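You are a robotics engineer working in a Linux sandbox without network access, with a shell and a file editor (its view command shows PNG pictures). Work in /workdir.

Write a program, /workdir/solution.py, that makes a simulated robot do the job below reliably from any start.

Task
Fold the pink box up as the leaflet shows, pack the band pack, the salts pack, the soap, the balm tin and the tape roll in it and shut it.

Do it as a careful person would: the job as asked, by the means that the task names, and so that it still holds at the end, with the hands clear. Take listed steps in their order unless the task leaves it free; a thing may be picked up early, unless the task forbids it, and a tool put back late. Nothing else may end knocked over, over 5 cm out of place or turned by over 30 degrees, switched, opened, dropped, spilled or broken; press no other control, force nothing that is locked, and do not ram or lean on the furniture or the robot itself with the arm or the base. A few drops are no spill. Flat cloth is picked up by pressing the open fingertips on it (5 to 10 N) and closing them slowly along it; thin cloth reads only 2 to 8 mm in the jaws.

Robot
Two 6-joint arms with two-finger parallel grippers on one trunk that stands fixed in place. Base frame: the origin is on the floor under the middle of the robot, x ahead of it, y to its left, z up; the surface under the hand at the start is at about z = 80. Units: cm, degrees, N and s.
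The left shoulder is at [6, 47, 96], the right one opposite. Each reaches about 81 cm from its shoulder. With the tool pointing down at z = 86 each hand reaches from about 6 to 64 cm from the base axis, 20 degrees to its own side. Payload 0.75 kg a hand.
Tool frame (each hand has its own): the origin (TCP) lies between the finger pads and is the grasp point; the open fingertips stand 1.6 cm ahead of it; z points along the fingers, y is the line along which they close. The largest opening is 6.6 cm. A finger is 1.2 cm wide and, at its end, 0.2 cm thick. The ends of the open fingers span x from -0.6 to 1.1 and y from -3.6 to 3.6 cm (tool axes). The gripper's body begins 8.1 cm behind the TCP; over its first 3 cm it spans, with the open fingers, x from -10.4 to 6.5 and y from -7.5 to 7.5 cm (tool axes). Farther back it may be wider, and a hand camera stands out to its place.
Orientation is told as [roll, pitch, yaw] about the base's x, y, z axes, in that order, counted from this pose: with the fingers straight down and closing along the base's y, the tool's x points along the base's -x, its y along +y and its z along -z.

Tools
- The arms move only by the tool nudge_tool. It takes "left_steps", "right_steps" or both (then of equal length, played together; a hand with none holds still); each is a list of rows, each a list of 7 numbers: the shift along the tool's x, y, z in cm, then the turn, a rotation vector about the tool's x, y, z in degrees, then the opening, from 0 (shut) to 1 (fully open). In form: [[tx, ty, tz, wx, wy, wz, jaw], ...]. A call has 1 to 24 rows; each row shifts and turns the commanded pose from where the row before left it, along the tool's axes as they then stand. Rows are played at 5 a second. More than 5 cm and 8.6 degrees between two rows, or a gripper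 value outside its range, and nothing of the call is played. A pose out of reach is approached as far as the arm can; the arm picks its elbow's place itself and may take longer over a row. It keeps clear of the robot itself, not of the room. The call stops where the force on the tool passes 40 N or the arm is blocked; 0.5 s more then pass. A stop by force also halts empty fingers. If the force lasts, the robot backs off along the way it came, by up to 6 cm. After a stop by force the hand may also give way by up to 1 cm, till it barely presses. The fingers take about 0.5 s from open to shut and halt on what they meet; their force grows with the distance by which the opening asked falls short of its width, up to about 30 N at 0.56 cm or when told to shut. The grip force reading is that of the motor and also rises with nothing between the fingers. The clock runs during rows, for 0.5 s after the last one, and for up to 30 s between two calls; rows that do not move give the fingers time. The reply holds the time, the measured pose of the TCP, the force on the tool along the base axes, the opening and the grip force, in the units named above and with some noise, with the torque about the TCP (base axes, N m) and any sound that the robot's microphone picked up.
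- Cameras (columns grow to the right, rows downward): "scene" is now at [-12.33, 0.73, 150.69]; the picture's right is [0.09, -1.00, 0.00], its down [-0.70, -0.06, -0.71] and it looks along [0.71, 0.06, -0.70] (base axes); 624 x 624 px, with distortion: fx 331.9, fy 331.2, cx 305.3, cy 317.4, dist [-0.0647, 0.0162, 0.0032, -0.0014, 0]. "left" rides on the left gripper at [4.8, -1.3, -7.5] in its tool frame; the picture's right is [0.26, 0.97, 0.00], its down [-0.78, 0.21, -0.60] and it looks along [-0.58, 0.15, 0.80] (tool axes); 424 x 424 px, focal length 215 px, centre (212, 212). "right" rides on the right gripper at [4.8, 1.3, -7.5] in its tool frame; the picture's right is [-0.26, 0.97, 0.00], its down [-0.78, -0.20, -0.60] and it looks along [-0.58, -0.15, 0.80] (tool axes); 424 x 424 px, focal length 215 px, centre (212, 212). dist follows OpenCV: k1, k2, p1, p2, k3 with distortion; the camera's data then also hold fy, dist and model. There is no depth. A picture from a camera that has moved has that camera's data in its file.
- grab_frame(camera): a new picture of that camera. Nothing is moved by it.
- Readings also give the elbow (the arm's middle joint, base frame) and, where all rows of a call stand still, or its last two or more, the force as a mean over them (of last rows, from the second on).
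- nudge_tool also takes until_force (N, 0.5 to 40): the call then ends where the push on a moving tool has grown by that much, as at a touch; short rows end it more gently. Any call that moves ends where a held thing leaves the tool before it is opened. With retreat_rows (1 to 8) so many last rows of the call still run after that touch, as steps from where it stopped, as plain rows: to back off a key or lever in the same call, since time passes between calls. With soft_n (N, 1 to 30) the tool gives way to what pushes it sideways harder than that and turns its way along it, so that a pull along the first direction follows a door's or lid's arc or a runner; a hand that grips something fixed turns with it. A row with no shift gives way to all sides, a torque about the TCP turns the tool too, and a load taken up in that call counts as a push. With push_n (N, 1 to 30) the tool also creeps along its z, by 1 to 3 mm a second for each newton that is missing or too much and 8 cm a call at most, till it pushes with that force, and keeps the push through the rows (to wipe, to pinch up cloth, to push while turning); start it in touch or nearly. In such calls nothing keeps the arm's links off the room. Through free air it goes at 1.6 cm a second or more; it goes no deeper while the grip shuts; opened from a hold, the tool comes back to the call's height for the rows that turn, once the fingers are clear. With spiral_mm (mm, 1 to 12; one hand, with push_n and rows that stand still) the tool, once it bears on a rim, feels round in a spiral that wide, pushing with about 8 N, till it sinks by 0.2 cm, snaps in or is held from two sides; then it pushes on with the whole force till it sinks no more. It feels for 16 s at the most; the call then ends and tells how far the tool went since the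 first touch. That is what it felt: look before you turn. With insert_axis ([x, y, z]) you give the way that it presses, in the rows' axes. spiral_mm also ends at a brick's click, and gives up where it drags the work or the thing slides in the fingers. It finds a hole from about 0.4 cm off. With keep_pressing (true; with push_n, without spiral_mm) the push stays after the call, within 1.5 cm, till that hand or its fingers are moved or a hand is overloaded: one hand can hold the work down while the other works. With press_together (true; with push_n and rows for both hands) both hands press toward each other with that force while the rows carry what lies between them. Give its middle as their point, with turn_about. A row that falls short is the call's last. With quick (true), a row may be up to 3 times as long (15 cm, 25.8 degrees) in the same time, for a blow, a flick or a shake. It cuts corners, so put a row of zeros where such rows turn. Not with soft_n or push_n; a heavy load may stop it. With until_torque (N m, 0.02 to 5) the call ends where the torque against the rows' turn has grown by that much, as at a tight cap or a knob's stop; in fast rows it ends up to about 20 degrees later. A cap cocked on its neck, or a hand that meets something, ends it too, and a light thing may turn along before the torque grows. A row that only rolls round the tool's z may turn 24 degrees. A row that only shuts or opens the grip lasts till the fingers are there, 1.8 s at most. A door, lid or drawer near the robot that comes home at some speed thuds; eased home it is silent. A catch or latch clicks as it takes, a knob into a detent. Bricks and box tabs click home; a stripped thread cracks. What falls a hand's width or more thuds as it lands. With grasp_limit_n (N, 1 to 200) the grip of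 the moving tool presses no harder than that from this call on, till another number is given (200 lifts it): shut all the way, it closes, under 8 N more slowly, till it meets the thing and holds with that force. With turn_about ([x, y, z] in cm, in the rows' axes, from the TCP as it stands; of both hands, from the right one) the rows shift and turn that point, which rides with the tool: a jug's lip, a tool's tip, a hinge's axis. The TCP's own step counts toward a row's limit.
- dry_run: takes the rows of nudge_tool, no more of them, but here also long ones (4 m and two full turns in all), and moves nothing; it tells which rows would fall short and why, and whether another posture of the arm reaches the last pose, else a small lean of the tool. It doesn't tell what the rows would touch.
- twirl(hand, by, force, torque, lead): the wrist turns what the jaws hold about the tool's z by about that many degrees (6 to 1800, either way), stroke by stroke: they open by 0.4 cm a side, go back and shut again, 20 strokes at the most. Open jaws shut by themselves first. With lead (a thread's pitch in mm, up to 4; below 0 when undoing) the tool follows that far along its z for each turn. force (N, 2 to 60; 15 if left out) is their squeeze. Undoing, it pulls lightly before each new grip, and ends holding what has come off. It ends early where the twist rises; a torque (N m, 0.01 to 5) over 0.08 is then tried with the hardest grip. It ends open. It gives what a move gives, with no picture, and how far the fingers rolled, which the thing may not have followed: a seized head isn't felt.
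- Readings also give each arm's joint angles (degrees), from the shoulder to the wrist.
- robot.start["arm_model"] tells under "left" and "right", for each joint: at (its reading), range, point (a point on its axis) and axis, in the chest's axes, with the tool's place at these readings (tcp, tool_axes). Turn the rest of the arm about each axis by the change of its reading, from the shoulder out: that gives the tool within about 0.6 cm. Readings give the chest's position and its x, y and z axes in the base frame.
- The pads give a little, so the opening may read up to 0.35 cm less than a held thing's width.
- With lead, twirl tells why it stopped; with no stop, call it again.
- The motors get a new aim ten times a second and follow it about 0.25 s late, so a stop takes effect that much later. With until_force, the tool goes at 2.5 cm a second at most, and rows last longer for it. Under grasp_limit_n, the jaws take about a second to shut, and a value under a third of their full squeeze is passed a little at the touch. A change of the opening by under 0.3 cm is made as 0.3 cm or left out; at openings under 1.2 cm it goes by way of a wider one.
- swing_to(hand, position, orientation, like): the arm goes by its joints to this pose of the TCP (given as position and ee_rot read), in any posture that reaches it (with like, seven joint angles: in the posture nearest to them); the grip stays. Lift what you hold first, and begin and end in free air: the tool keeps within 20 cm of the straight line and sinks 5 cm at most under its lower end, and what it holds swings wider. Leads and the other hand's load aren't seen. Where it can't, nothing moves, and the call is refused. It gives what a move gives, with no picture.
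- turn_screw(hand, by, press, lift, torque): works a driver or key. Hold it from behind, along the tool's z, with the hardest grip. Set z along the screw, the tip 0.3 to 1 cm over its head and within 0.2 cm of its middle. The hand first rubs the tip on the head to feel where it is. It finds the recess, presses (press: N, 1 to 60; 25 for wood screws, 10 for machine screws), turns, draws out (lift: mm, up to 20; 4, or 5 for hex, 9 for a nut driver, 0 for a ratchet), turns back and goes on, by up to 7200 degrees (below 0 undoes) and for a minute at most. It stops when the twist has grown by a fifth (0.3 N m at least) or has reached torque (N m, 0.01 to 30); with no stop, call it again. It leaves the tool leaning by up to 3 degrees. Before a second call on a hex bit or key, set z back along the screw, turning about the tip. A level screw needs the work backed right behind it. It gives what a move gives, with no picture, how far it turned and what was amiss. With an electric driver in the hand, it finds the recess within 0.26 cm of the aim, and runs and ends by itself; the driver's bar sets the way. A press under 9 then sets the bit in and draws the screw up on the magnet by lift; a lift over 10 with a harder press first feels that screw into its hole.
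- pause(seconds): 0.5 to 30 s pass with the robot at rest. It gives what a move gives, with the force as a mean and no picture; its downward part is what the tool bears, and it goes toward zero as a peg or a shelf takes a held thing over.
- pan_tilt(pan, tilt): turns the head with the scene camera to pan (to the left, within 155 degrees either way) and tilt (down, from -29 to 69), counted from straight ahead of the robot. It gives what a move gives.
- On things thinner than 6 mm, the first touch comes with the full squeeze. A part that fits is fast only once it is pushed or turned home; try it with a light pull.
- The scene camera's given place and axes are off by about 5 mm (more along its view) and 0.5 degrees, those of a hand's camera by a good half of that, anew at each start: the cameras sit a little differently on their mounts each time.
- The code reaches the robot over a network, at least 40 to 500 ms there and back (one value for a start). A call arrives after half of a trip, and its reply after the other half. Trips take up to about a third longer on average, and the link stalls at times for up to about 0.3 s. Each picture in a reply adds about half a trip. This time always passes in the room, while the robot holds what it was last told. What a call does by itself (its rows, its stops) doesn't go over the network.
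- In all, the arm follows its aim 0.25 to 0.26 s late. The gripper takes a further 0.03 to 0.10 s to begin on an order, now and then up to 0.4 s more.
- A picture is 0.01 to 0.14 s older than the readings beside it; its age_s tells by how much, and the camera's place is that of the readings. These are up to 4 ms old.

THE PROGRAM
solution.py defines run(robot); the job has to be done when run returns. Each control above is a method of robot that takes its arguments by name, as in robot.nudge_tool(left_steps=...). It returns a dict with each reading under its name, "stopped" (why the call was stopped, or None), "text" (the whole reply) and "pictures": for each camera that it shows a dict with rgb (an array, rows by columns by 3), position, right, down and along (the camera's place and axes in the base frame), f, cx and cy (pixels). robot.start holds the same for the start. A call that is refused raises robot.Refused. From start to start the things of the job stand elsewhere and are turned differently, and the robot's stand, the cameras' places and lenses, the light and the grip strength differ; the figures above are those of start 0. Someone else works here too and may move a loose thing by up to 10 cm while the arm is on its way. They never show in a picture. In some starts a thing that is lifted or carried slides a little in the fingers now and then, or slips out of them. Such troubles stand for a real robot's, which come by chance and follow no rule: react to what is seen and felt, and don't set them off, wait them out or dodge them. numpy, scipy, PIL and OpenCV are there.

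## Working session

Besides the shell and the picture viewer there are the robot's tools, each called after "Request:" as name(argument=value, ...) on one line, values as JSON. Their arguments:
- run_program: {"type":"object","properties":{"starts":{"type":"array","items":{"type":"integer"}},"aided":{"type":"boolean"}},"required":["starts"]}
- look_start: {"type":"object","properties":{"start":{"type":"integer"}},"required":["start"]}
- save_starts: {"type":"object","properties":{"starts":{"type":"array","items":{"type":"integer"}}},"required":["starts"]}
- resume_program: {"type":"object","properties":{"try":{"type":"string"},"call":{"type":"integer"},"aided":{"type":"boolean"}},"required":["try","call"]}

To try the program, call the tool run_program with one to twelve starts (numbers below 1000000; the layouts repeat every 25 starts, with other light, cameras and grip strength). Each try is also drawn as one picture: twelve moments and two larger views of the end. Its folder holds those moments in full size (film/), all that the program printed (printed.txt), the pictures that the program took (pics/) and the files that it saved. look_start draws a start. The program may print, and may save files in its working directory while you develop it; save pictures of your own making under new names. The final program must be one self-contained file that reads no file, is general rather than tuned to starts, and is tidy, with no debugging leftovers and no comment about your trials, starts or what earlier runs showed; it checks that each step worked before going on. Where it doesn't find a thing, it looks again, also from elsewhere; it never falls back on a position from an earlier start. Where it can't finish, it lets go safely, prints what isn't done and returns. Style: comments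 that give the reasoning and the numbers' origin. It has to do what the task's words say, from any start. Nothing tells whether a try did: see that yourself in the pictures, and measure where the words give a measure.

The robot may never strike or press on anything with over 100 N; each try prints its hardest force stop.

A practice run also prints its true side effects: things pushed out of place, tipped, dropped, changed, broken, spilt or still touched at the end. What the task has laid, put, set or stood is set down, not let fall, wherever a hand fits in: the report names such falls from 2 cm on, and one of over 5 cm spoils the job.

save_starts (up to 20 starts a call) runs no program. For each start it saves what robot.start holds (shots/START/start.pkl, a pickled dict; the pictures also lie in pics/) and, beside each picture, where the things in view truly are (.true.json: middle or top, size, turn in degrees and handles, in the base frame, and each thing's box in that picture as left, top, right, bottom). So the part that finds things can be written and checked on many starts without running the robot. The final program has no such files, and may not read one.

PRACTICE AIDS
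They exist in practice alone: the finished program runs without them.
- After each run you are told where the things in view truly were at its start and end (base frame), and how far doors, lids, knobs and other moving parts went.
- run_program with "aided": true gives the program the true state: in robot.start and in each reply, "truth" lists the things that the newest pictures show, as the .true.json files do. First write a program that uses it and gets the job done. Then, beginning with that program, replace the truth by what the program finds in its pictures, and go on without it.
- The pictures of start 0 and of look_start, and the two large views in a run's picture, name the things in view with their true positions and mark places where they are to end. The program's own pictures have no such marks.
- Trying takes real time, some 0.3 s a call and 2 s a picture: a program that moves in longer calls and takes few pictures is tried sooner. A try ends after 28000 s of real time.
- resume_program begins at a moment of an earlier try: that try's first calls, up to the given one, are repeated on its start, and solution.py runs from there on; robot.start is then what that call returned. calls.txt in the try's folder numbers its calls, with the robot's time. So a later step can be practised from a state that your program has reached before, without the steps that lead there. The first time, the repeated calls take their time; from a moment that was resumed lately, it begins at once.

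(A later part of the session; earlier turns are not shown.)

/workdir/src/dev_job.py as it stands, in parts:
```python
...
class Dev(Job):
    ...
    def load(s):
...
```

```bash
cd /workdir && cat src/40_moves.py src/45_look.py src/20_model.py src/dev_job.py src/x20.py src/x22.py mk.sh final.py
```

```text
# ---------------------------------------------------------------- ways to fold a crease

LID_GRASP = -3.0     # both hands work the lid at this x, which the right one can still reach


def sin(degrees):
    return math.sin(math.radians(degrees))


def cos(degrees):
    return math.cos(math.radians(degrees))


def heading(degrees):
    return vec(cos(degrees), sin(degrees))


def bearing(v):
    return math.degrees(math.atan2(v[1], v[0]))


def ramp(a, b, rows):
    """From one pose to another in so many rows."""
    return [a.toward(b, (i + 1) / rows) for i in range(rows)]


class Section:
    """Hand poses in an upright plane: u runs from the origin along out, v up from the bench.

    The fingers close in that plane. side (+1 or -1) says on which side of it the hand's
    camera is, and lean tips the hand out of it, about the line between the fingertips.
    """

    def __init__(self, origin, out, side=1, lean=0.0):
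        self.origin, self.out = vec(*origin[:2], TABLE), unit(out * vec(1, 1, 0))
        self.axis = np.cross(self.out, Z)
        x = side * self.axis
        self.R = turn(self.out, lean) @ np.array([x, np.cross(-Z, x), -Z]).T

    def pose(self, u, v, tilt, gap, press=0.0, squeeze=0.0):
        """The inner fingertip is at (u, v); a positive tilt lifts the outer one."""
        T = turn(self.axis, tilt)
        tip = self.origin + u * self.out + v * Z + gap / 2 * (T @ self.out)
        return Pose(tip, T @ self.R, gap, press, squeeze)

    def pinning(self, inset, tilt, gap, press, squeeze=0.0):
        """The inner fingertip bears on the card at inset from the crease."""
        return self.pose(-inset, tip_height(tilt), tilt, gap, press, squeeze)


def tip_height(tilt):
    """Of a fingertip's inner corner on the card: tips are 0.2 cm thick, and touch 0.1 cm early."""
    return CARD + 0.1 + 0.2 * sin(max(tilt, 0))


def stroke_path(length, inset, start, end, tilt, steepest, sliding=False):
    """Fold angle, tilt and opening of the hand, step by step, from start to end.

    The inner fingertip holds the card down and the outer finger has the panel's edge.
    While the panel is within 45 degrees of the closing line, the pad's friction (about
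    0.85) locks the edge on the finger, and only tilting the hand carries it up. After
    that the edge slides, and closing the jaws does the rest. Past the steepest tilt
    the gripper's body would near the bench, so a flat panel takes several strokes.
    """
    def edge(angle):
        return vec(inset, CARD / 2 - tip_height(tilt)) + length * heading(angle)

    depth = edge(start) @ heading(tilt + 90)        # of the edge, up the finger
    steps = []
    for angle in np.append(np.arange(start, end - 3, 7.0), end):
        e = edge(angle)
        if not sliding:
            tilt = bearing(e) - math.degrees(math.asin(depth / np.linalg.norm(e)))
            sliding = angle - tilt > 45
            if tilt > steepest:
                break
        if sliding:
            # The edge stays a centimetre up the finger: a push low on the panel would shove the box.
            tilt = max(tilt, min(bearing(e) - 14, angle - 46, 45.0))
        if angle - tilt <= 90:
            gap = e @ heading(tilt) + CARD / 2 * sin(angle - tilt)
        elif e @ heading(tilt) > 0.1:
            # The fingertip has taken over from the finger's face and pushes on the panel.
            gap = (e @ heading(angle - 90) + CARD / 2) / sin(angle - tilt)
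        else:
            break                                   # the edge has met the inner finger
        steps.append((angle, tilt, gap, sliding))
    return steps


def spring_back(angle):
    """Where a crease comes to rest after being bent so far; it keeps more if held."""
    return max(0.0, 0.55 * (angle - 13))


def front_profile(wall, inner, reach):
    """Points of the front wall's outer face in its section: (u, v) of the wall's top, of
    the inner wall's top, and of the inner wall at reach from its top.

    wall and inner are the directions of the two walls; the strip between them halves the turn.
    """
    top = vec(0, CARD / 2) + WALL * heading(wall)
    strip = (wall + inner) / 2
    knee = top + (TOP_Y - INNER_Y) * heading(strip)
    return [point + CARD / 2 * heading(normal - 90) for point, normal in (
        (top, wall), (knee, strip), (knee + reach * heading(inner), inner))]


class LidPoses:
    """Hand poses at the lid, given the angles of the back wall, the lid and the tuck flap."""

    def __init__(self, box):
        self.section = Section(box.at(LID_GRASP, BACK_Y), box.R @ Y, -1)

    @staticmethod
    def corner(back, lid):
        """The crease between the lid and its flap."""
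        return vec(0, CARD / 2) + WALL * heading(back) + (FLAP_Y - LID_Y) * heading(back + lid)

    def holding(self, back, lid, flap, gap=0.0, up=2.0):
        """The jaws have the flap by its faces, with their tips so far from its crease."""
        tilt = back + lid + flap - 90
        inner = self.corner(back, lid) + up * heading(tilt + 90) - gap / 2 * heading(tilt)
        return self.section.pose(*inner, tilt, gap)

    def pushing(self, back, lid, tilt, gap=OPEN, inset=3.35, off=0.0, press=0.0):
        """The outer fingertip is on the lid's outer face, at inset from the flap's crease."""
        outer = (self.corner(back, lid) - inset * heading(back + lid)
                 + (CARD / 2 + off) * heading(back + lid - 90))
        return self.section.pose(*(outer - gap * heading(tilt)), tilt, gap, press)

    def tucking(self, lid, flap, on_lid, on_flap):
        """The fingertips pinch the lid and the flap, each so far from the crease between them."""
        chord = (-on_lid * heading(90 + lid) + CARD / 2 * heading(lid)
                 - on_flap * heading(90 + lid + flap) - CARD / 2 * heading(lid + flap))
        return self.pushing(90, lid, bearing(chord), np.linalg.norm(chord), on_lid)


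def survey(scene, close, box, hinges):
    """Bring the model up to date from a scene picture and a hand's.

    hinges gives the creases that may have gone far, each with its least and greatest angle.
    """
    def scan_all(views, step):
        for i, (hinge, (low, high)) in enumerate(hinges.items()):
            angles = [np.clip(new.angle[hinge], low, high), *np.arange(low, high + 1, step)]
            if hinge == "back" and "lid" in hinges:
                # Little shows of the back wall: it is told by where it brings the lid.
                pairs = [new.copy(back=b, lid=l) for b in angles[::2] for l in np.arange(*hinges["lid"], 3.0)]
                only = moved_by(["back"]) & ~moved_by(["flap"])
                new.angle = max(pairs, key=lambda pair: likeness(views, pair, only)).angle
                continue
            new.angle[hinge] = scan(views, new, hinge, angles, list(hinges)[i + 1:])

    still = ~moved_by(hinges)
    spread, scene.spread = scene.spread, scene.spread / 100
    new = fit([scene], box, slide=2, spin=4, reach=(10, 6, 3, 2, 2), only=still)
    if new.quality < 0.7:
        other = fit([scene], find_blank(scene, box, box.yaw + np.arange(-45, 46, 3)), slide=2, spin=4,
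                    reach=(5, 3, 2, 2), only=still)
        new = max(new, other, key=lambda b: b.quality)
    scene.spread, views = spread, [scene, close]
    new = fit(views, new, reach=(20, 12, 7, 4), only=still)
    for _ in range(2):
        scan_all(views, 2.5)
        loose = {h: 5.0 if h in hinges else 1.5 for h in HINGES if h in hinges or abs(new.angle[h]) > 5}
        new = fit(views, new, loose, reach=(9, 5, 3, 2.5))
    return new


# ---------------------------------------------------------------- the blank

# The blank in its own frame, in cm, measured on pictures of it: the origin is under the
# middle of the floor, y points to the lid and x along the front wall. Panels that come
# in pairs end in "-" or "+" after the sign of their x.
CARD = 0.3
HALF_X, FRONT_Y, BACK_Y = 11.15, -8.17, 8.15        # the creases round the floor
WALL = 4.9
EAR_Y, TOP_Y, INNER_Y, INNER_END = 7.83, -13.07, -13.73, -18.5
LID_Y, LID_X, FLAP_Y, FLAP_END, WING_END = 13.06, 10.78, 28.35, 32.4, 14.9


class Panel:
    """A stiff panel. Its outline starts with the two ends of its crease."""

    def __init__(self, parent, outline, joined=(), marks=()):
        self.parent, self.outline = parent, np.array(outline, float)
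        a, b = self.outline[:2]
        along = unit(b - a)
        out = vec(-along[1], along[0])
        if out @ (self.outline.mean(0) - a) < 0:
            out = -out
        self.pivot = vec(*(a + b) / 2, CARD / 2)
        self.out = vec(*out, 0)
        self.axis = np.cross(self.out, Z)       # a positive angle lifts the panel
        self.length = ((self.outline - a) @ out).max()
        self.hull = cv2.convexHull(self.outline.astype(np.float32))[:, 0].astype(float)
        # Cut edges, each as two ends and the direction away from the card.
        self.cuts = []
        for i, a in enumerate(self.outline):
            b = self.outline[(i + 1) % len(self.outline)]
            n = unit(vec(b[1] - a[1], a[0] - b[0]))
            if n @ (a - self.outline.mean(0)) < 0:
                n = -n
            if i > 0 and i not in joined:
                self.cuts.append((a, b, n))
        self.cuts += [tuple(np.array(v, float) for v in mark) for mark in marks]


def make_panels():
    def across(x0, y0, x1, y1):
        return [(-x0, y0), (x0, y0), (x1, y1), (-x1, y1)]

    slots = [mark for s in (-1, 1) for mark in (
        ((4.25 * s, -7.37), (7.85 * s, -7.37), (0, -1)),
        ((4.25 * s, -7.82), (7.85 * s, -7.82), (0, 1)))]
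    panels = {
        "floor": Panel(None, across(HALF_X, FRONT_Y, HALF_X, BACK_Y), range(4), slots),
        "front": Panel("floor", across(11.28, FRONT_Y, 11.28, TOP_Y), [2]),
        "top": Panel("front", across(10.8, TOP_Y, 10.78, INNER_Y), [2]),
        "inner": Panel("top", across(10.78, INNER_Y, 10.55, INNER_END), [2], [
            ((x0, y), (x1, y), (0, -1)) for x0, x1, y in (
                (-10.5, -7.9, INNER_END), (-7.5, -4.6, -18.8), (-4.2, 4.2, INNER_END),
                (4.6, 7.5, -18.8), (7.9, 10.5, INNER_END))]),
        "back": Panel("floor", across(11.25, BACK_Y, 11.25, LID_Y), [2]),
        "lid": Panel("back", across(LID_X, LID_Y, LID_X, FLAP_Y), range(4)),
        "flap": Panel("lid", across(10.35, FLAP_Y, 9.2, FLAP_END))}
    for s, tag in ((-1, "-"), (1, "+")):
        def mirrored(*points):
            return [(s * x, y) for x, y in points]
        panels["side" + tag] = Panel("floor", mirrored(
            (HALF_X, -EAR_Y), (HALF_X, EAR_Y), (16.07, EAR_Y), (16.07, -EAR_Y)), [1, 3])
        panels["front ear" + tag] = Panel("side" + tag, mirrored(
            (11.42, -EAR_Y), (15.95, -EAR_Y), (15.9, -11.9), (14.9, -13.85), (11.42, -13.85)))
        panels["back ear" + tag] = Panel("side" + tag, mirrored(
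            (11.5, EAR_Y), (15.95, EAR_Y), (15.9, 11.5), (14.95, 13.4), (11.5, 13.4)))
        panels["wing" + tag] = Panel("lid", mirrored(
            (LID_X, 13.55), (LID_X, 27.6), (WING_END, 26.1), (WING_END, 18.3), (13.9, 16.0),
            (12.6, 14.45)))
    return panels


PANELS = make_panels()
HINGES = [name for name in PANELS if name != "floor"]


class Box:
    """Where the blank lies and how far each crease is folded (degrees)."""

    def __init__(self, x, y, yaw):
        self.p, self.R = vec(x, y, TABLE), turn(Z, yaw)
        self.angle = dict.fromkeys(HINGES, 0.0)

    def copy(self, **angles):
        other = Box(0, 0, 0)
        other.p, other.R, other.angle = self.p.copy(), self.R.copy(), dict(self.angle, **angles)
        return other

    def moved(self, x, y, yaw):
        other = Box(x, y, yaw)
        other.angle = dict(self.angle)
        return other

    @property
    def yaw(self):
        return math.degrees(math.atan2(self.R[1, 0], self.R[0, 0]))

    def at(self, x, y, z=0.0):
        return self.p + self.R @ vec(x, y, z)

    def frames(self):
        """For each panel the turn and shift that take its flat points to the base frame."""
        frames = {"floor": (self.R, self.p)}
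        for name in HINGES:
            panel = PANELS[name]
            R, t = frames[panel.parent]
            fold = turn(panel.axis, self.angle[name])
            frames[name] = (R @ fold, R @ (panel.pivot - fold @ panel.pivot) + t)
        return frames


class Counted:
    def __init__(s, robot, n=0): s._r = robot; s.n = n; s.start = robot.start; s.Refused = robot.Refused; s.last = robot.start
    def __getattr__(s, k):
        f = getattr(s._r, k)
        def g(**kw):
            r = f(**kw); s.n += 1; s.last = r
            if r.get('stopped'): print('   STOP', s.n, r['stopped'][:110])
            for l in r['text'].split('\n'):
                if re.search('click|thud|sound|heard|crack|microphone', l) and not l.startswith('truth'): print('   SOUND', s.n, l[:150])
            if 'out of reach' in r['text']: print('   REACH', s.n)
            return r
        return g
def packpic(p): return dict(p, rgb=cv2.imencode('.png', p['rgb'])[1])
KEEP = ('sighted', 'clicks', 'command', 'q_command', 'learnt', 'twist', 'offset', 'mount', 'q')
class Dev(Job):
    def __init__(s, robot):
        super().__init__(Counted(robot)); s.ims = []; s.log = []; s.verbose = False
        for a in (s.left, s.right):
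            def mv(*p, _a=a, _m=a.move, **k):
                r = _m(*p, **k)
                if s.verbose: s.trace('mv%d P%.0f lead%s' % (s.robot.n, _a.goal.press, np.degrees(_a.q_command - _a.q).round(1)), _a)
                return r
            a.move = mv
    def save(s, label):
        st = dict(n=s.robot.n, extra={k: getattr(s, k) for k in ('home', 'head', 'locked', 'handover') if hasattr(s, k)}, goods=[(g.p, g.yaw) for g in getattr(s, 'goods', [])], box=(s.box.p, s.box.R, s.box.angle), arms=[({k: getattr(a, k) for k in KEEP}, vars(a.goal), a.reply['text'] and {k: v for k, v in a.reply.items() if k != 'pictures'}) for a in (s.left, s.right)])
        pickle.dump(st, open('state_%s.pkl' % label, 'wb')); print('== saved', label, 'call', s.robot.n, 't', s.left.reply['time_s'])
    def load(s):
        import glob
        def far(f):
            try:
                r = max((a[2] for a in pickle.load(open(f, 'rb'))['arms']), key=lambda r: r['time_s'])
                return abs(r['time_s'] - s.robot.start['time_s']) / 20 + sum(np.abs(np.subtract(r[k], s.robot.start[k])).sum() for k in ('left_position', 'right_position'))
            except Exception: return 1e9
        f = min(glob.glob('/workdir/runs/*/state_*.pkl'), key=far); st = pickle.load(open(f, 'rb')); print('loaded', f, far(f))
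        vars(s).update(st.get('extra', {})); s.robot.n = st['n']; s.box = Box(0, 0, 0); s.box.p, s.box.R, s.box.angle = st['box']
        for a, (d, g, reply) in zip((s.left, s.right), st['arms']):
            a.take(reply); vars(a).update(d); a.goal = Pose(**g)
        label = f.split('state_')[1][:-4]
        if label == 'packed':
            s.goods = make_goods()
            for g in s.goods: g.p = s.box.at(*g.slot, CARD)
        return label
    def view(s, arm=None):
        v = super().view(arm); r = s.robot.last
        v.raw = r['pictures'][arm.name if arm else 'scene']; v.tr = true_angles(r); v.tb = true_box(r)
        v.cal = (arm.twist, arm.offset, arm.mount) if arm else s.head
        if arm and hasattr(s, 'goods'): s.ims.append(draw(v, None, 1.0, str(s.robot.n)))
        return v
    def looked(s, arm, scene, close, box, hinges, good):
        tr, tb = dict(scene.tr, **close.tr), scene.tb or close.tb
        s.log.append(dict(n=s.robot.n, pic=packpic(close.raw), scene=packpic(scene.raw), known=tr, reply={k: x for k, x in arm.reply.items() if k != 'pictures'}, arm=arm.name, cal=close.cal, head=scene.cal, spreads=(scene.spread, close.spread), p=s.box.p, R=s.box.R, before=dict(s.box.angle), tb=tb, hinges=hinges))
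        print('look' if good else 'BADLOOK', s.robot.n, arm.name[0], 's%d/%d h%d/%d' % (scene.found, scene.shown, close.found, close.shown), 'box', box.p[:2].round(1), '%.1f' % box.yaw, '(%s)' % (tb and (box.p[:2] - tb[0][:2]).round(1)),
              ' '.join('%s=%.0f' % (h, box.angle[h]) for h in list(hinges)[::-1 if len(hinges) > 1 and 'back ear' not in list(hinges)[-1] or len(hinges) == 2 else 1]), '| ERR' * bool(tr), brief({h: box.angle[h] - a for h, a in tr.items()}, 6))
        s.ims.append(draw(close, box, 1.0, str(s.robot.n)))
    def snap(s, cam='scene'):
        r = s.robot.grab_frame(camera=cam); pic = r['pictures'][cam]; im = pic['rgb'][..., ::-1].copy()
        if cam == 'scene':
            u = np.clip(View(pic).project(s.box.at(0, 4, 3)).astype(int), 106, 624 - 106)
            im = cv2.resize(im[u[1] - 106:u[1] + 106, u[0] - 106:u[0] + 106], None, fx=2, fy=2, interpolation=cv2.INTER_CUBIC)
        s.ims.append(im); print('snap', true_box(r), brief(true_angles(r)))
    def trace(s, text, arm=None):
        arm = arm or s.left; r = arm.reply; p, g = arm.pose(), arm.goal
        print('  ', text, 'err', (s.box.R.T @ (p.tip - g.tip)).round(1), 'w%.1f/%.1f' % (arm.width, g.gap), 'gf', r[arm.name + '_finger_force'], 'F', np.round(r[arm.name + '_force']).astype(int), (true_box(r) or [[0]])[0][:2], brief({k: v for k, v in true_angles(r).items() if abs(v - s.box.angle[k]) > 2}, 0))
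    def end(s, n=4):
        ims = s.ims[-12:]
        while len(ims) % n: ims.append(ims[0] * 0)
        if ims: cv2.imwrite('sheet.png', np.vstack([np.hstack(ims[i:i + n]) for i in range(0, len(ims), n)]))
        pickle.dump(s.log, open('log.pkl', 'wb'))
        print(' ' * 2500)
def run(robot):
    J = Dev(robot)
    try: script(J)
    except Exception:
        import traceback; print(traceback.format_exc()[-900:])
    finally: J.end()
STEPS = ['side-', 'side+', 'ears+', 'ears-', 'inner', 'front', 'roll', 'be+', 'wing+', 'flap', 'be-', 'wing-', 'packed', 'shut']
def script(J):
    first = 0
    if J.robot.start['time_s'] > 1: first = STEPS.index(J.load()) + 1
    else:
        J.find_box(); J.home = J.box.p[:2].copy()
    for label, step in list(zip(STEPS, J.steps(*J.home)))[first:STEPS.index(TO) + 1]:
        if not J.persist(*step):
            print('FAILED', label); J.snap(); return
        J.save(label)
    J.snap(); print('DONE')
import io, contextlib
def attempt(J, name, grasp, tilt=-2.2, pinch=11, push=1.0, rows=3, dp=2, less=0.0, first=12):
    arm = J.left; length = PANELS[name].length
    arm.travel(J.across(name, *grasp).pose(-2, 7.5, 0, OPEN), 87)
    with contextlib.redirect_stdout(io.StringIO()): J.look(arm)
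    s = J.across(name, *grasp)
    drawing = s.out @ unit((s.origin - arm.chain.shoulder) * vec(1, 1, 0)); press = 19.5 + 4 * drawing + dp; steady = 13 + 2 * drawing
    inset = min(1.5, OPEN - 0.55 - length) - less
    def rep(full=True):
        now = arm.pose(); e = now.tip - arm.goal.tip; sg = np.sign(now.R[:, 1] @ s.out)
        th = true_angles(arm.reply).get(name, np.nan); F = np.array(arm.reply['left_force'])
        print('th%4.1f w%.2f' % (th, now.gap), 'e%+.1f,%+.2f T%.1f g%.0f F%.0f,%.0f' % (e @ s.out, e[2], math.degrees(math.asin(now.R[2, 1] * sg)), arm.reply['left_finger_force'], F @ s.out, F[2]) if full else '', end=' | ')
    arm.move(s.pose(2 - inset, 6.5, tilt, OPEN), s.pose(2 - inset, 1.6, tilt, OPEN), s.pose(-inset, 1.1, tilt, OPEN)); arm.settle(0.12, 2)
    arm.move(*ramp(arm.goal, s.pinning(inset, tilt, OPEN, 12), 3))
    dz = np.clip(arm.pose().tip[2] - arm.goal.tip[2], -.4, .4) * Z; s.origin += dz; arm.goal = arm.goal.but(dz)
    p = arm.goal.but(press=steady + 4)
    arm.move(p, p.but(squeeze=OPEN - inset - length + 1.4), rest=4, grasp_limit_n=first); rep()
    now = arm.pose()
    s.origin += s.out * ((now.tip - s.origin) @ s.out - now.gap / 2 + inset)
    arm.goal = s.pinning(inset, tilt, now.gap, p.press, 1)
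    arm.move(*[s.pinning(inset + push * (0.35 - 0.2 * drawing) * min(1, (t - tilt) / 8), t, now.gap, press, 1.2) for t in np.linspace(tilt, 6.5, rows + 1)[1:]], speed=9, grasp_limit_n=pinch)
    rep(); arm.wait(1); rep(False); print()
    arm.move(s.pinning(inset, 3, now.gap + .2, 6), s.pinning(inset, 0, now.gap + .4, 6))
    arm.move(s.pose(-inset, 1.1, 0, OPEN), s.pose(-inset, 2, 0, OPEN))
SETS = [{}, dict(tilt=-3.2), dict(tilt=-4.2), dict(pinch=7), dict(pinch=17), dict(push=0), dict(rows=2), dict(dp=-6), dict(push=2), dict(tilt=-3.2, first=18, pinch=14)]
def script(J):
    with contextlib.redirect_stdout(io.StringIO()): J.find_box()
    x, y = J.box.p[:2]
    for name in ('side-', 'side+'):
        with contextlib.redirect_stdout(io.StringIO()): J.drag(*((np.clip(x, 39.5, 44.5), max(22, y + 1.5), J.box.yaw) if name == 'side-' else (41, max(22, y + 1.5), 0)))
        grasp = J.grasp_for(name, range(-3, 58, 10)); print(name, grasp)
        for v in SETS:
            print('%-14s' % ','.join('%s%g' % (k[:2], x) for k, x in v.items()), end=' '); attempt(J, name, grasp, **v)
cd /workdir; cat src/[0-5]*.py src/dbg.py src/dev_job.py src/$1.py > solution.py; echo "TO = '${2:-shut}'" >> solution.py; python3 -m py_compile solution.py
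import glob,re,py_compile
s=''.join(open(f).read() for f in sorted(glob.glob('/workdir/src/[0-6]*.py')))
s=re.sub(r'(?m)^ *self\.(trace|looked)\(.*\n','',s)
s=re.sub(r'\n{4,}','\n\n\n',s)
open('/workdir/solution.py','w').write(s); py_compile.compile('/workdir/solution.py',doraise=True); print(s.count('\n'),'lines')
```

```bash
cd /workdir && for d in runs/078_*; do echo $d; grep -v '^ *$' $d/printed.txt | cut -c1-150 | head -24; done; nproc
```

```text
runs/078_start102
side- (-1, 0)
               th 0.1 w6.00 e-0.2,-0.03 T-2.7 g9 F-1,22 | th12.8 w5.94 e+0.3,-0.05 T7.2 g9 F12,19 | th12.8 w5.94  | 
ti-3.2         th 0.1 w5.76 e-0.1,+0.00 T-3.3 g10 F-0,22 | th12.7 w5.70 e+0.4,-0.08 T6.9 g9 F13,21 | th12.7 w5.70  | 
ti-4.2         th-0.0 w5.97 e-0.2,+0.00 T-4.8 g9 F-3,21 | th14.9 w5.91 e+0.3,-0.05 T6.9 g10 F11,19 | th14.9 w5.91  | 
pi7            th 0.0 w5.85 e-0.0,-0.03 T-2.4 g10 F-1,18 | th11.2 w5.67 e+0.4,-0.08 T6.7 g8 F12,19 | th11.6 w5.67  | 
pi17           th 0.1 w5.91 e-0.2,-0.01 T-2.3 g9 F-2,20 | th11.9 w5.85 e+0.3,-0.07 T7.1 g14 F13,19 | th11.9 w5.85  | 
pu0            th 0.1 w5.73 e-0.0,-0.01 T-2.3 g9 F-0,22 | th10.1 w5.67 e-0.1,-0.10 T6.0 g9 F5,14 | th10.4 w5.67  | 
ro2            th 0.1 w5.76 e-0.0,-0.02 T-2.2 g10 F1,20 | th11.6 w5.70 e+0.4,-0.09 T7.1 g9 F12,21 | th11.6 w5.70  | 
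dp-6           th 0.0 w5.85 e-0.1,+0.02 T-2.5 g10 F0,19 | th11.7 w5.79 e+0.4,-0.03 T7.0 g9 F12,17 | th11.7 w5.79  | 
pu2            th 0.0 w5.85 e-0.0,+0.00 T-2.4 g10 F0,17 | th 0.0 w4.56 e+0.3,-0.14 T7.1 g0 F2,18 | th 0.0 w4.56  | 
ti-3.2,fi18,pi14 th 0.1 w5.61 e+0.1,+0.03 T-3.3 g16 F0,22 | th12.0 w5.37 e+0.5,-0.07 T6.8 g12 F10,20 | th12.1 w5.37  | 
side+ (-1, 14)
               th 0.0 w6.36 e-0.3,-0.03 T-2.9 g10 F-3,30 | th11.9 w6.24 e-0.2,+0.04 T6.3 g9 F21,26 | th11.9 w6.24  | 
ti-3.2         th 0.1 w5.70 e+0.0,-0.02 T-3.1 g10 F-5,21 | th10.4 w5.52 e-0.3,-0.03 T6.0 g10 F15,23 | th10.4 w5.52  | 
ti-4.2         th 0.0 w4.62 e-0.1,-0.06 T-4.2 g0 F8,22 | th 9.2 w4.35 e-0.2,-0.07 T6.0 g10 F18,22 | th 9.3 w4.35  | 
pi7            th-0.0 w6.33 e-0.2,-0.02 T-2.7 g10 F1,22 | th11.0 w6.18 e-0.2,+0.04 T6.1 g5 F17,25 | th11.2 w6.18  | 
pi17           th-0.0 w6.18 e-0.2,-0.02 T-2.5 g9 F-1,27 | th11.3 w6.12 e+0.1,+0.07 T6.2 g15 F18,24 | th11.3 w6.12  | 
pu0            th 0.0 w6.12 e-0.2,-0.01 T-2.5 g10 F10,25 | th11.4 w6.09 e-0.1,+0.07 T6.3 g9 F17,24 | th11.4 w6.09  | 
ro2            th-0.0 w6.15 e-0.2,-0.02 T-2.6 g10 F1,23 | th11.2 w6.09 e+0.0,+0.01 T6.2 g9 F18,24 | th11.2 w6.09  | 
dp-6           th-0.0 w6.00 e-0.2,-0.01 T-2.6 g10 F-6,19 | th10.6 w5.82 e-0.2,+0.02 T6.1 g9 F15,17 | th10.6 w5.82  | 
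pu2            th-0.0 w6.15 e-0.2,-0.01 T-2.6 g10 F6,24 | th10.9 w6.00 e-0.1,+0.03 T6.2 g9 F19,23 | th10.9 w6.00  | 
ti-3.2,fi18,pi14 th 0.0 w5.07 e+0.2,-0.08 T-2.7 g11 F4,19 | th 9.0 w4.89 e-0.1,-0.10 T6.1 g12 F17,23 | th 9.0 w4.89  | 
runs/078_start104
side- (-1, 0)
               th 0.1 w5.41 e+0.2,+0.01 T-2.5 g9 F-2,16 | th 9.6 w5.15 e+0.4,+0.07 T6.8 g10 F13,18 | th 9.7 w5.15  | 
ti-3.2         th 0.0 w5.38 e+0.1,+0.01 T-3.5 g10 F-1,20 | th11.8 w5.31 e+0.5,+0.07 T7.1 g9 F16,20 | th11.8 w5.31  | 
ti-4.2         th 0.1 w5.41 e+0.1,-0.02 T-4.4 g10 F1,20 | th12.6 w5.31 e+0.3,+0.05 T6.7 g9 F16,23 | th12.5 w5.31  | 
pi7            th 0.2 w5.48 e+0.1,-0.04 T-2.4 g10 F1,18 | th10.1 w5.28 e+0.5,+0.01 T6.5 g6 F17,22 | th10.2 w5.28  | 
pi17           th 0.0 w5.45 e+0.1,-0.02 T-2.6 g10 F-4,19 | th 8.6 w4.92 e+0.3,+0.02 T6.4 g15 F17,24 | th 8.8 w4.92  | 
   STOP 70 stopped in row 2 (left hand): the force on the tool passed its limit at 45 N (the readings are from after the 
pu0            th 0.1 w5.54 e+0.0,+0.02 T-2.6 g10 F-4,21 | th10.2 w5.51 e-0.0,+0.06 T6.1 g10 F10,20 | th10.2 w5.51  | 
ro2            th 0.0 w5.58 e-0.0,-0.02 T-2.5 g10 F1,17 | th 9.5 w5.38 e+0.2,+0.03 T6.3 g10 F15,24 | th 9.5 w5.38  | 
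dp-6           th 0.0 w5.58 e+0.0,-0.02 T-2.6 g10 F2,17 | th 0.4 w4.39 e-0.2,-0.03 T6.0 g0 F1,11 | th 0.4 w4.39  | 
pu2            th 0.4 w5.51 e+0.0,-0.05 T-2.4 g9 F-2,19 | th 9.8 w5.25 e+0.5,+0.01 T7.0 g9 F17,24 | th 9.8 w5.25  | 
ti-3.2,fi18,pi14 th 0.0 w5.51 e+0.2,-0.02 T-3.0 g15 F8,27 | th10.2 w5.25 e+0.4,+0.02 T6.6 g13 F14,23 | th10.2 w5.25  | 
side+ (-1, 14)
               th 0.0 w6.14 e-0.2,-0.00 T-2.8 g10 F-4,30 | th11.5 w5.97 e-0.1,-0.05 T6.8 g10 F19,22 | th11.5 w5.97  | 
ti-3.2         th-0.0 w6.01 e+0.1,-0.02 T-2.5 g9 F-2,25 | th10.8 w5.91 e-0.0,-0.14 T6.5 g9 F21,21 | th10.8 w5.91  | 
ti-4.2         th-0.0 w5.18 e+0.4,-0.08 T-2.8 g10 F12,23 | th 9.2 w5.02 e-0.2,-0.28 T6.4 g9 F18,22 | th 9.2 w5.02  | 
pi7            th-0.0 w6.20 e-0.2,+0.01 T-2.0 g10 F-5,26 | th10.1 w6.11 e-0.1,-0.08 T6.3 g6 F22,24 | th10.2 w6.11  | 
pi17           th 0.0 w6.07 e-0.0,+0.01 T-1.9 g10 F9,29 | th 9.5 w5.84 e-0.1,-0.10 T6.6 g15 F19,25 | th 9.5 w5.84  | 
pu0            th 0.0 w6.14 e-0.2,-0.01 T-1.9 g9 F-7,25 | th10.9 w6.07 e-0.0,-0.07 T6.8 g9 F21,23 | th10.9 w6.07  | 
ro2            th 0.0 w5.97 e+0.0,-0.01 T-2.0 g10 F-5,21 | th10.1 w5.91 e+0.0,-0.11 T6.4 g9 F21,22 | th10.1 w5.91  | 
dp-6           th 0.0 w5.97 e-0.2,-0.01 T-2.1 g10 F-6,25 | th 9.9 w5.81 e-0.0,-0.10 T6.5 g9 F16,17 | th 9.9 w5.81  | 
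pu2            th-0.0 w6.11 e-0.1,-0.03 T-2.0 g10 F0,28 | th 9.6 w5.87 e-0.2,-0.13 T6.4 g9 F14,22 | th 9.6 w5.87  | 
ti-3.2,fi18,pi14 th-0.0 w5.15 e+0.2,-0.06 T-2.2 g12 F6,21 | th 9.1 w5.02 e-0.1,-0.22 T6.7 g13 F20,22 | th 9.1 w5.02  | 
runs/078_start108
side- (-1, 0)
               th 0.0 w5.89 e-0.2,+0.01 T-2.6 g11 F1,16 | th11.5 w5.83 e+0.4,-0.00 T6.7 g10 F12,18 | th11.6 w5.83  | 
ti-3.2         th 0.0 w5.19 e+0.3,-0.07 T-3.1 g10 F3,24 | th10.9 w5.16 e+0.5,-0.09 T6.9 g9 F13,20 | th11.1 w5.16  | 
ti-4.2         th-0.0 w4.90 e+0.8,-0.10 T-3.3 g8 F6,28 | th 9.9 w4.58 e+0.4,-0.20 T6.6 g11 F11,20 | th10.0 w4.58  | 
pi7            th 0.0 w5.92 e-0.1,+0.00 T-2.5 g10 F-1,19 | th11.5 w5.86 e+0.4,+0.01 T6.8 g5 F14,23 | th11.6 w5.86  | 
pi17           th 0.0 w5.80 e+0.0,+0.02 T-2.8 g9 F2,23 | th10.4 w5.57 e+0.4,-0.02 T6.7 g15 F12,24 | th10.5 w5.57  | 
pu0            th-0.0 w5.97 e+0.0,-0.01 T-2.6 g11 F-3,26 | th11.0 w5.92 e+0.0,-0.04 T6.1 g11 F9,20 | th11.1 w5.92  | 
ro2            th-0.0 w5.68 e-0.0,+0.00 T-2.6 g11 F-3,20 | th11.1 w5.63 e+0.4,-0.02 T6.7 g10 F15,24 | th11.4 w5.63  | 
dp-6           th-0.0 w5.89 e-0.1,-0.03 T-2.4 g12 F-6,20 | th10.5 w5.65 e+0.3,-0.06 T6.7 g8 F11,15 | th10.5 w5.65  | 
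pu2            th 0.1 w6.03 e-0.2,-0.02 T-2.2 g12 F-1,18 | th11.0 w5.77 e+0.4,-0.05 T7.1 g9 F14,23 | th11.0 w5.77  | 
ti-3.2,fi18,pi14 th-0.0 w5.25 e+0.4,-0.02 T-3.0 g17 F0,31 | th10.9 w5.19 e+0.5,-0.06 T6.9 g15 F15,21 | th11.0 w5.19  | 
side+ (-1, 0)
               th 0.0 w6.23 e-0.3,-0.01 T-2.7 g11 F7,32 | th10.9 w6.09 e-0.2,-0.01 T5.9 g9 F20,23 | th10.9 w6.09  | 
ti-3.2         th 0.0 w5.54 e+0.1,-0.05 T-2.9 g12 F10,28 | th10.0 w5.42 e-0.1,-0.10 T5.9 g9 F16,20 | th10.0 w5.42  | 
ti-4.2         th-0.0 w4.93 e+0.3,-0.06 T-3.1 g7 F-5,18 | th 8.9 w4.78 e-0.2,-0.20 T5.7 g8 F18,20 | th 9.2 w4.78  | 
pi7            th-0.0 w6.00 e-0.1,-0.02 T-2.6 g10 F-2,25 | th10.3 w5.97 e-0.1,-0.03 T5.8 g5 F20,22 | th10.6 w5.94  | 
pi17           th 0.0 w6.09 e-0.3,+0.02 T-2.4 g12 F9,31 | th11.1 w6.00 e-0.0,+0.03 T6.4 g15 F20,24 | th11.1 w6.00  | 
pu0            th-0.0 w6.15 e-0.2,-0.00 T-2.4 g11 F-1,24 | th10.4 w6.06 e-0.2,-0.02 T5.7 g9 F20,23 | th10.6 w6.06  | 
ro2            th-0.0 w6.03 e-0.1,-0.00 T-2.6 g12 F-8,24 | th10.8 w5.97 e+0.1,+0.00 T5.9 g11 F19,22 | th11.0 w5.97  | 
dp-6           th-0.0 w6.06 e-0.2,-0.03 T-2.6 g12 F9,26 | th10.8 w5.97 e+0.0,-0.04 T6.1 g9 F17,17 | th11.0 w5.97  | 
pu2            th 0.0 w6.09 e-0.2,-0.02 T-2.6 g11 F2,24 | th10.8 w5.97 e-0.1,-0.02 T6.2 g9 F10,20 | th10.8 w5.97  | 
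ti-3.2,fi18,pi14 th-0.0 w5.37 e+0.1,-0.06 T-2.9 g17 F-0,21 | th 9.4 w5.22 e-0.1,-0.16 T5.8 g15 F18,22 | th 9.4 w5.19  | 
2
```

```bash
cd /workdir && cat src/35_goods.py; cat seq.py flat.sh last.sh
```

```text
# ---------------------------------------------------------------- the goods

COMPASS = np.array([(math.cos(a), math.sin(a)) for a in np.arange(24) * math.pi / 12])


class Good:
    """A thing to pack: its size (cm), its colour, and its place in the box's frame.

    p is the middle of its underside, and yaw the direction of its length.
    """

    def __init__(self, name, size, hues, slot, lid_only=False):
        self.name, self.size, self.hues, self.slot = name, vec(*size), hues, slot
        self.round, self.lid_only = size[0] == size[1], lid_only
        self.p, self.yaw = None, 0.0

    def held(self, p, side, lean, gap=0.0):
        """The hand on it as it lies at p. The hand leans toward side, where its camera is.

        The fingertips stay above the tray's rim, which stands 0.6 cm over its floor.
        """
        height = max(0.75, self.size[2] - 1.45) + 0.5 * sin(lean)
        return Pose(p + height * Z, turn(Z, side - 180) @ turn(Y, -lean) @ DOWN, gap)

    def corners(self, size):
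        """Points whose hull is the coloured part of the thing."""
        if self.round:
            # The tin's colour is on a label, 0.2 cm inside its rim.
            outline = COMPASS * (size[0] / 2 - 0.2 * self.lid_only)
        else:
            outline = size[:2] / 2 * np.array([(1, 1), (1, -1), (-1, -1), (-1, 1)])
        levels = [size[2]] if self.lid_only else [0.0, size[2]]
        return np.array([(*xy, z) for xy in outline for z in levels])

    def patches(self, view):
        """Outlines of the patches of its hue, at several depths of colour, as the light varies."""
        hue, saturation, value = cv2.split(cv2.cvtColor(
            cv2.GaussianBlur(view.rgb.astype(np.float32), (0, 0), 0.7), cv2.COLOR_RGB2HSV))
        depth = saturation * np.sqrt(value / np.percentile(value, 90))
        depth *= (hue > self.hues[0]) & (hue < self.hues[1])
        for level in (0.12, 0.18, 0.26, 0.35, 0.43, 0.5, 0.57):
            raw = (depth > level).astype(np.uint8)
            # The coloured fringes of edges are rubbed out, and the white print is closed over.
            mask = cv2.morphologyEx(raw, cv2.MORPH_CLOSE, disc(3 if view.arm else 1))
            mask = cv2.morphologyEx(mask, cv2.MORPH_OPEN, disc(2 if view.arm else 1))
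            for outline in cv2.findContours(mask, cv2.RETR_EXTERNAL, cv2.CHAIN_APPROX_SIMPLE)[0]:
                hull = cv2.convexHull(outline)
                if cv2.contourArea(hull) > (200 if view.arm else 40):
                    inside = cv2.fillConvexPoly(np.zeros_like(raw), hull, 1) > 0
                    # A patch at a level far below its own colour has merged with something.
                    if raw[inside].mean() > 0.55 and np.percentile(depth[inside], 80) > max(0.22, 1.15 * level):
                        yield hull[:, 0].astype(float)

    def match(self, view, outline, size, z):
        """Place and turn the thing so that it reaches as far as the patch in every direction.

        Returns the misfit in cm, the place and the yaw. Its height is free by a few mm.
        """
        extent = (outline @ COMPASS.T).max(0) + 0.4
        ray = view.rays((outline.min(0) + outline.max(0)) / 2)[0]
        if ray[2] > -0.2:
            return math.inf, None, 0.0
        middle = view.p + ray * (z + size[2] / 2 - view.p[2]) / ray[2]
        scale, corners = view.depth(middle) / view.f[0], self.corners(size)
        span = (extent[:12] + extent[12:]).max() * scale / np.linalg.norm(size[:2])
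        if not (0.4 < span < 1.8 and 15 < middle[0] < 68 and -45 < middle[1] < 60):
            return math.inf, None, 0.0

        def miss(s):
            points = corners @ turn(Z, s[3]).T + s[:3]
            return ((view.project(points) @ COMPASS.T).max(0) - extent) * scale

        def prior(s):
            return vec(0, 0, (s[2] - z) / 2, 0)

        best = (math.inf, None, 0.0)
        for yaw in (0.0,) if self.round else (0.0, 45.0, 90.0, 135.0):
            s = vec(*middle[:2], z, yaw)
            for _ in range(7):
                r = miss(s)
                J = np.array([(miss(s + e) - r) / e.sum() for e in np.diag([0.02, 0.02, 0.02, 0.5])]).T
                w = 1 / (1 + (r / 0.3) ** 2)        # a hidden corner must not pull
                s -= np.linalg.solve((J.T * w) @ J + np.diag([1e-3, 1e-3, 0.5, 1e-4]), (J.T * w) @ r + prior(s))
            misfit = np.abs(miss(s)).mean() + 0.1 * abs(s[2] - z)
            if misfit < best[0]:
                best = misfit, s[:3], wrap(s[3], 180)
        return best

    def find(self, view, within=None):
        """Look for it in a picture, on the bench and, if told so, near where it last was."""
        found = []
        for outline in self.patches(view):
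            # Bench, box floor and tray lie within 0.4 cm of each other.
            misfit, p, yaw = self.match(view, outline, self.size, TABLE + 0.3)
            if misfit < 0.4:
                away = 0.0 if self.p is None else np.linalg.norm((p - self.p)[:2])
                if within is None or away < within:
                    found.append((misfit + 0.005 * away, p, yaw))
        if found:
            self.misfit, self.p, self.yaw = min(found, key=lambda f: f[0])
        return bool(found)


def make_goods():
    """Hues are in degrees. The slots leave room for the fingers on both sides of each thing."""
    return [Good("band pack", (7.0, 4.0, 2.2), (140, 205), (-4.2, 2.9)),
            Good("salts pack", (5.6, 4.0, 2.4), (248, 310), (-5.6, -2.7)),
            Good("soap", (6.2, 3.6, 1.9), (14, 44), (4.2, 2.9)),
            Good("balm tin", (4.4, 4.4, 1.9), (42, 70), (0.8, -2.7), lid_only=True),
            Good("tape roll", (4.6, 4.6, 2.5), (205, 247), (6.5, -2.7))]


import sys,re,glob
for d in sorted(glob.glob('/workdir/runs/%s_*'%sys.argv[1])):
    out=[]; last=None
    for l in open(d+'/printed.txt'):
        m=re.match(r'(look|BADLOOK) (\d+) .*\) ([^|]*)',l)
        if m and m.group(1)!='look': out.append('BAD@'+m.group(2))
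        if m and m.group(3).strip():
            kv=re.findall(r'([a-z +-]+)=(-?\d+)',m.group(3)); k=kv[0][0].strip().replace('front ear','fE').replace('back ear','bE')
            out.append((('|'+k+':') if k!=last else '')+kv[0][1]); last=k
        m=re.search(r'STOP (\d+).*at (\d+) N',l)
        if m: out.append('STOP%s@%s'%(m.group(2),m.group(1)))
        if re.match('Trying|FAILED|DONE|.*Error|snap',l): out.append('<'+l.strip()[:150]+'>')
        if 'packed ' in l and 'saved' not in l: out.append(l.split()[1][0])
    print(d[-12:],' '.join(out)); print()
for d in runs/$1_*; do echo "== $d"; grep -E "pinch tilt|stroke|STOP.* N|^look.* (side.|top|front|wing.|flap)=" $d/printed.txt | sed -E 's/^look ([0-9]+) .*\) ([a-z +-]+=-?[0-9]+).*/L \2/; s/ +pinch tilt (\S+) slid (\S+) spare (\S+) dz (\S+).* F \[ *\S+ +\S+ +(\S+)\].*/P[\1 sl\2 sp\3 dz\4 F\5]/; s/ +stroke (\S+) press (\S+) err (\[[^]]*\]) (w\S+) gf (\S+) F (\[[^]]*\]).*/S[\2 \4 F\6]/; s/ +STOP.* at ([0-9]+) N.*/STOP\1/' | tr '\n' ' ' | sed 's/  */ /g; s/L /\n/g' | grep -E "P\[-" | cut -c1-130; done
cd /workdir; d=$(ls -d runs/* | tail -1); echo $d; grep -v '^          *$' $d/printed.txt | cut -c1-260 | tail -${1:-60}; cp $d/sheet.png v/a.png 2>/dev/null
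```

```bash
cd /workdir && cat > lr.py <<'E'
import pickle,glob,sys,numpy as np
np.set_printoptions(linewidth=200,suppress=True)
S=['side-', 'side+', 'ears+', 'ears-', 'inner', 'front', 'roll', 'be+', 'wing+', 'flap', 'be-', 'wing-', 'packed', 'shut']
for d in sorted(glob.glob('runs/%s_*'%sys.argv[1])):
    print(d)
    for s in S:
        try: st=pickle.load(open(d+'/state_%s.pkl'%s,'rb'))
        except Exception: continue
        L=np.degrees(st['arms'][0][0]['learnt']).round(1)
        print('%-7s'%s,L[0],L[1], *( [np.degrees(st['arms'][1][0]['learnt']).round(1).ravel()] if s in('roll','packed','shut') else []))
E
python3 lr.py 077
```

```text
runs/077_start102
side-   [-0.1  0.   0.3  0.3  0.2  0. ] [ 0.   0.3  0.  -0.2 -0.4 -0.2]
side+   [ 0.   0.3 -0.1  0.2 -0.1  0.2] [ 0.1  0.8 -0.2 -0.  -0.1 -0.2]
ears+   [ 0.   0.3 -0.1  0.2 -0.1  0.2] [ 0.1  0.8 -0.2 -0.  -0.1 -0.2]
ears-   [ 0.   0.   0.   0.4 -0.2 -0. ] [ 0.4  1.3 -0.1 -0.1 -0.5  0.8]
inner   [-0.1  0.1  0.1  0.6 -0.  -0.3] [ 0.   0.5 -0.1  0.2 -0.2 -0.1]
front   [-0.1  0.2  0.1  0.6 -0.  -0.4] [ 0.   0.5 -0.1  0.2  0.2 -0.1]
roll    [ 0.1  0.1  0.3  0.6  0.2 -0.1] [-0.1  0.5 -0.3  0.2  0.2 -0.1] [-0.   0.  -0.7  0.   0.3  0.4  0.   0.5  0.   0.  -0.2  0. ]
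be+     [ 0.1  0.1  0.3  0.6  0.2 -0.1] [-0.1  0.5 -0.3  0.2  0.2 -0.1]
wing+   [ 0.2  0.3  0.2 -0.3  0.4 -0.1] [ 0.2  0.5 -0.4  0.2  0.   0.3]
flap    [ 0.1 -0.  -0.5 -1.3  0.6 -0.5] [ 0.2  0.5 -0.6  0.2  0.4  1.2]
be-     [-0.  -0.  -0.3 -0.9  0.6 -0.6] [ 0.2  1.1 -0.4  0.4  0.4  0.8]
wing-   [ 0.4 -0.3 -0.2 -0.8  1.2 -0.2] [ 0.1  0.7 -0.8 -0.4  0.7  1. ]
packed  [-0.3  0.7 -1.   0.6  1.2 -0.2] [-0.3  0.4 -0.9  0.4  0.5 -0.5] [ 0.5  1.6 -0.8 -1.5  0.8  0.7  0.3  2.3 -0.9 -0.4  0.7  1. ]
shut    [-0.3  0.7 -1.   0.6  1.2 -0.2] [-0.3  0.4 -0.9  0.4  0.5 -0.5] [ 0.3  2.  -0.8 -1.1  0.8  0.7  0.3  2.4 -0.9 -0.6  0.6  1. ]
runs/077_start104
side-   [ 0.3 -0.4  0.7 -0.2 -0.1  0.9] [ 0.3 -0.   0.2 -0.6 -0.3  1. ]
side+   [-0.   0.4 -0.2  0.3  0.5 -0.1] [ 0.   0.5 -0.4 -0.1  0.1  0.2]
ears+   [-0.   0.4 -0.2  0.3  0.5 -0.1] [ 0.   0.5 -0.4 -0.1  0.1  0.2]
ears-   [-0.   0.3 -0.3  0.1  0.3 -0.1] [ 0.4  1.3 -0.4 -0.1  0.1  0.4]
inner   [-0.1  0.1 -0.4 -0.   0.4  0.1] [ 0.4  0.9 -0.2 -0.2  0.   0.2]
front   [ 0.   0.1 -0.2 -0.   0.4  0.1] [ 0.2  0.8 -0.1 -0.2  0.2  0.2]
roll    [-0.2  0.7  0.2 -0.   0.1 -0.1] [ 0.2  0.4 -0.4 -0.1 -0.1  0.2] [-0.2  0.  -0.4  0.3 -0.1 -0.4  0.   0.7  0.   0.4  0.   0. ]
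be+     [-0.2  0.7  0.2 -0.   0.1 -0.1] [ 0.2  0.4 -0.4 -0.1 -0.1  0.2]
wing+   [-0.   0.5 -0.1 -0.9  0.2 -0.1] [ 0.2  0.4 -0.6 -0.1 -0.5  1. ]
flap    [ 0.1  0.2 -0.2 -1.3  0.2  0.2] [ 0.   0.8 -0.6 -0.3 -0.2  0.8]
be-     [-0.2  0.2 -0.2 -1.3  0.  -0.1] [ 0.   0.9 -0.5 -0.3 -0.2  0.8]
wing-   [-0.2  0.2 -0.1 -1.6  0.1 -0.1] [ 0.1  0.9 -0.5 -0.3 -0.2  1.3]
runs/077_start106
side-   [ 0.   0.1  0.2 -0.2  0.1  0. ] [-0.   0.6  0.   0.  -0.2  0.2]
side+   [-0.1  0.6 -0.2  0.  -0.3  0. ] [ 0.1  0.8  0.2 -0.  -0.5 -0. ]
ears+   [-0.1  0.6 -0.1  0.  -0.1  0. ] [ 0.3  1.2  0.2  0.6 -0.5 -0. ]
ears-   [-0.2  0.6  0.2  0.  -0.  -0.5] [ 0.3  1.3  0.4  0.7 -0.8 -0. ]
inner   [-0.2  0.7 -0.3  0.   0.1 -0.6] [ 0.2  0.4  0.2  0.2 -0.2  0.4]
front   [-0.2  0.3 -0.1  0.1  0.1 -0.6] [ 0.2  0.4  0.1  0.2 -0.1  0.2]
roll    [ 0.1  0.2  0.4  0.  -0.1 -0.1] [ 0.   2.4  0.4 -0.1 -0.5 -0.3] [ 0.1 -1.   0.1 -1.2 -0.2 -0.7  0.5  1.2  0.8  0.7  0.4  0.9]
be+     [ 0.1  0.2  0.4  0.  -0.1 -0.1] [ 0.   2.4  0.4 -0.1 -0.5 -0.3]
wing+   [-0.   0.2  0.   0.   0.   0.1] [ 0.1  0.8  0.4 -0.2 -0.5 -0.1]
flap    [ 0.   0.2 -0.4 -0.2  0.   0.2] [-0.1  0.5  0.4 -0.2  0.1 -0.1]
be-     [ 0.   0.2 -0.4 -0.2  0.   0.2] [-0.1  0.5  0.4 -0.2  0.1 -0.1]
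wing-   [-0.4  0.2 -0.4 -0.2  0.  -0.8] [-0.1  0.6  0.  -0.1  0.1 -0.1]
runs/077_start108
side-   [-0.   0.1  0.1  0.2  0.2  0.2] [-0.1  0.5 -0.1  0.  -0.4  0. ]
side+   [-0.   0.6 -0.4  0.3  0.8  0. ] [ 0.   0.7 -0.7  0.1  0.2 -0. ]
ears+   [-0.   0.6 -0.4  0.3  0.8  0. ] [ 0.   0.7 -0.7  0.1  0.2 -0. ]
ears-   [-0.1  0.2 -0.4  0.3  0.5  0. ] [ 0.   1.5 -0.4  0.2  0.1 -0. ]
inner   [ 0.1  0.5 -0.4  0.8  0.6  0.1] [ 0.1  0.8 -0.1  0.3  0.1 -0. ]
front   [ 0.1  0.7 -0.4  0.8  0.8  0. ] [ 0.   0.8  0.   0.5  0.1 -0.4]
roll    [-0.   0.5 -0.1  0.4  0.6 -0.1] [ 0.1  1.3  0.2  0.1  0.3 -0.1] [ 0.1 -1.1  0.   0.4 -0.7 -0.6  0.   0.   1.   0.1  0.   0. ]
be+     [-0.   0.5 -0.1  0.4  0.6 -0.1] [ 0.1  1.3  0.2  0.1  0.3 -0.1]
wing+   [ 0.   0.4 -0.1 -0.   0.6 -0.1] [0.1 1.3 0.2 0.  0.  0. ]
flap    [-0.1  0.1 -0.1  0.4  0.4 -0.4] [-0.   0.7  0.1  0.2 -0.4 -0.5]
be-     [-0.   0.1 -0.2  0.1  0.2 -0.4] [-0.   1.3  0.1  0.2 -0.4 -0.4]
wing-   [ 0.1 -0.5 -0.1  0.4  0.3  0.4] [ 0.1  0.9 -0.  -0.5  0.1 -0.5]
packed  [-0.1 -0.5  0.8  0.9 -0.4 -0.1] [-0.   0.7  0.1  0.7 -0.7 -0.5] [ 0.1 -2.3  0.8 -0.5 -1.1 -0.2  0.1 -0.4  2.1 -0.3 -0.8  0.4]
```

```bash
cd /workdir; python3 - <<'E'
import pickle
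st=pickle.load(open('/workdir/runs/077_start102/state_packed.pkl','rb'))
print(st['arms'][0][2]['text'][:1200])
E
grep -n -E "STOP|REACH|saved" runs/077_start102/printed.txt | cut -c1-130 | tail -42
```

```text
33:plain arc (l=10) + right stop breaks BACK crease w/o tipping (run 051 'raised' 657: rest b24 l10; flap unbent to 84 as tilt lagged 15).
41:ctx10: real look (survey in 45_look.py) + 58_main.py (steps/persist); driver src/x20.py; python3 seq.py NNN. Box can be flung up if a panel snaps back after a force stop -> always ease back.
time_s: 1667.7
left_position: [47.44, 19.53, 91.36]
left_ee_rot: [-1.5, -1.4, -1.9]
left_force: [-10.5, 7.4, -1.4]
left_ft_torque: [-0.19, -0.22, -0.02]
left_grip_width: 6.6
left_finger_force: 0.1
left_joint angles: [33.3, 29.7, 0.0, 75.3, 0.6, 73.1, 31.2]
left_elbow: [22.7, 35.99, 119.09]
right_position: [30.13, -35.7, 106.59]
right_ee_rot: [-0.4, -0.2, 0.3]
right_force: [7.4, 5.1, 2.1]
right_ft_torque: [0.17, -0.21, 0.01]
right_grip_width: 6.6
right_finger_force: 0.1
right_joint angles: [25.5, -17.5, 0.0, 107.2, -0.5, 90.3, 25.1]
right_elbow: [3.0, -48.42, 126.39]
left joints allow a turn about the tool's z of: [200.0, -140.0]
chest position: [0.0, 0.01, 96.01]
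chest axes: [[1.0, 0.0, 0.0], [0.0, 1.0, 0.0], [0.0, 0.0, 1.0]]
head pan, tilt: [12.2, 40.9]
stops so far: 4, the hardest at 50 N
30:== saved side- call 97 t 203.6
55:== saved side+ call 188 t 396.0
62:== saved ears+ call 212 t 447.2
66:   STOP 229 stopped in row 18 (left hand): the arm was blocked (hand on something outside); the commanded pose is now the 
73:   STOP 256 stopped in row 17 (left hand): the force on the tool passed its limit at 48 N (the readings are from after the
76:   STOP 263 stopped in row 18 (left hand): the force on the tool passed its limit at 49 N (the readings are from after the
83:   STOP 290 stopped in row 18 (left hand): the force on the tool passed its limit at 50 N (the readings are from after the
91:== saved ears- call 316 t 598.4
119:== saved inner call 413 t 779.6
123:   STOP 422 stopped in row 1 (left hand): the held thing left the tool; the commanded pose is now the measured one
134:== saved front call 451 t 850.6
143:   STOP 485 stopped in row 9 (right hand): the held thing left the tool; the commanded pose is now the measured one
153:== saved roll call 501 t 937.0
157:== saved be+ call 513 t 955.8
170:== saved wing+ call 553 t 1049.7
200:== saved flap call 660 t 1242.1
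206:== saved be- call 684 t 1276.3
228:== saved wing- call 753 t 1424.3
281:== saved packed call 924 t 1667.7
293:== saved shut call 966 t 1755.9
```

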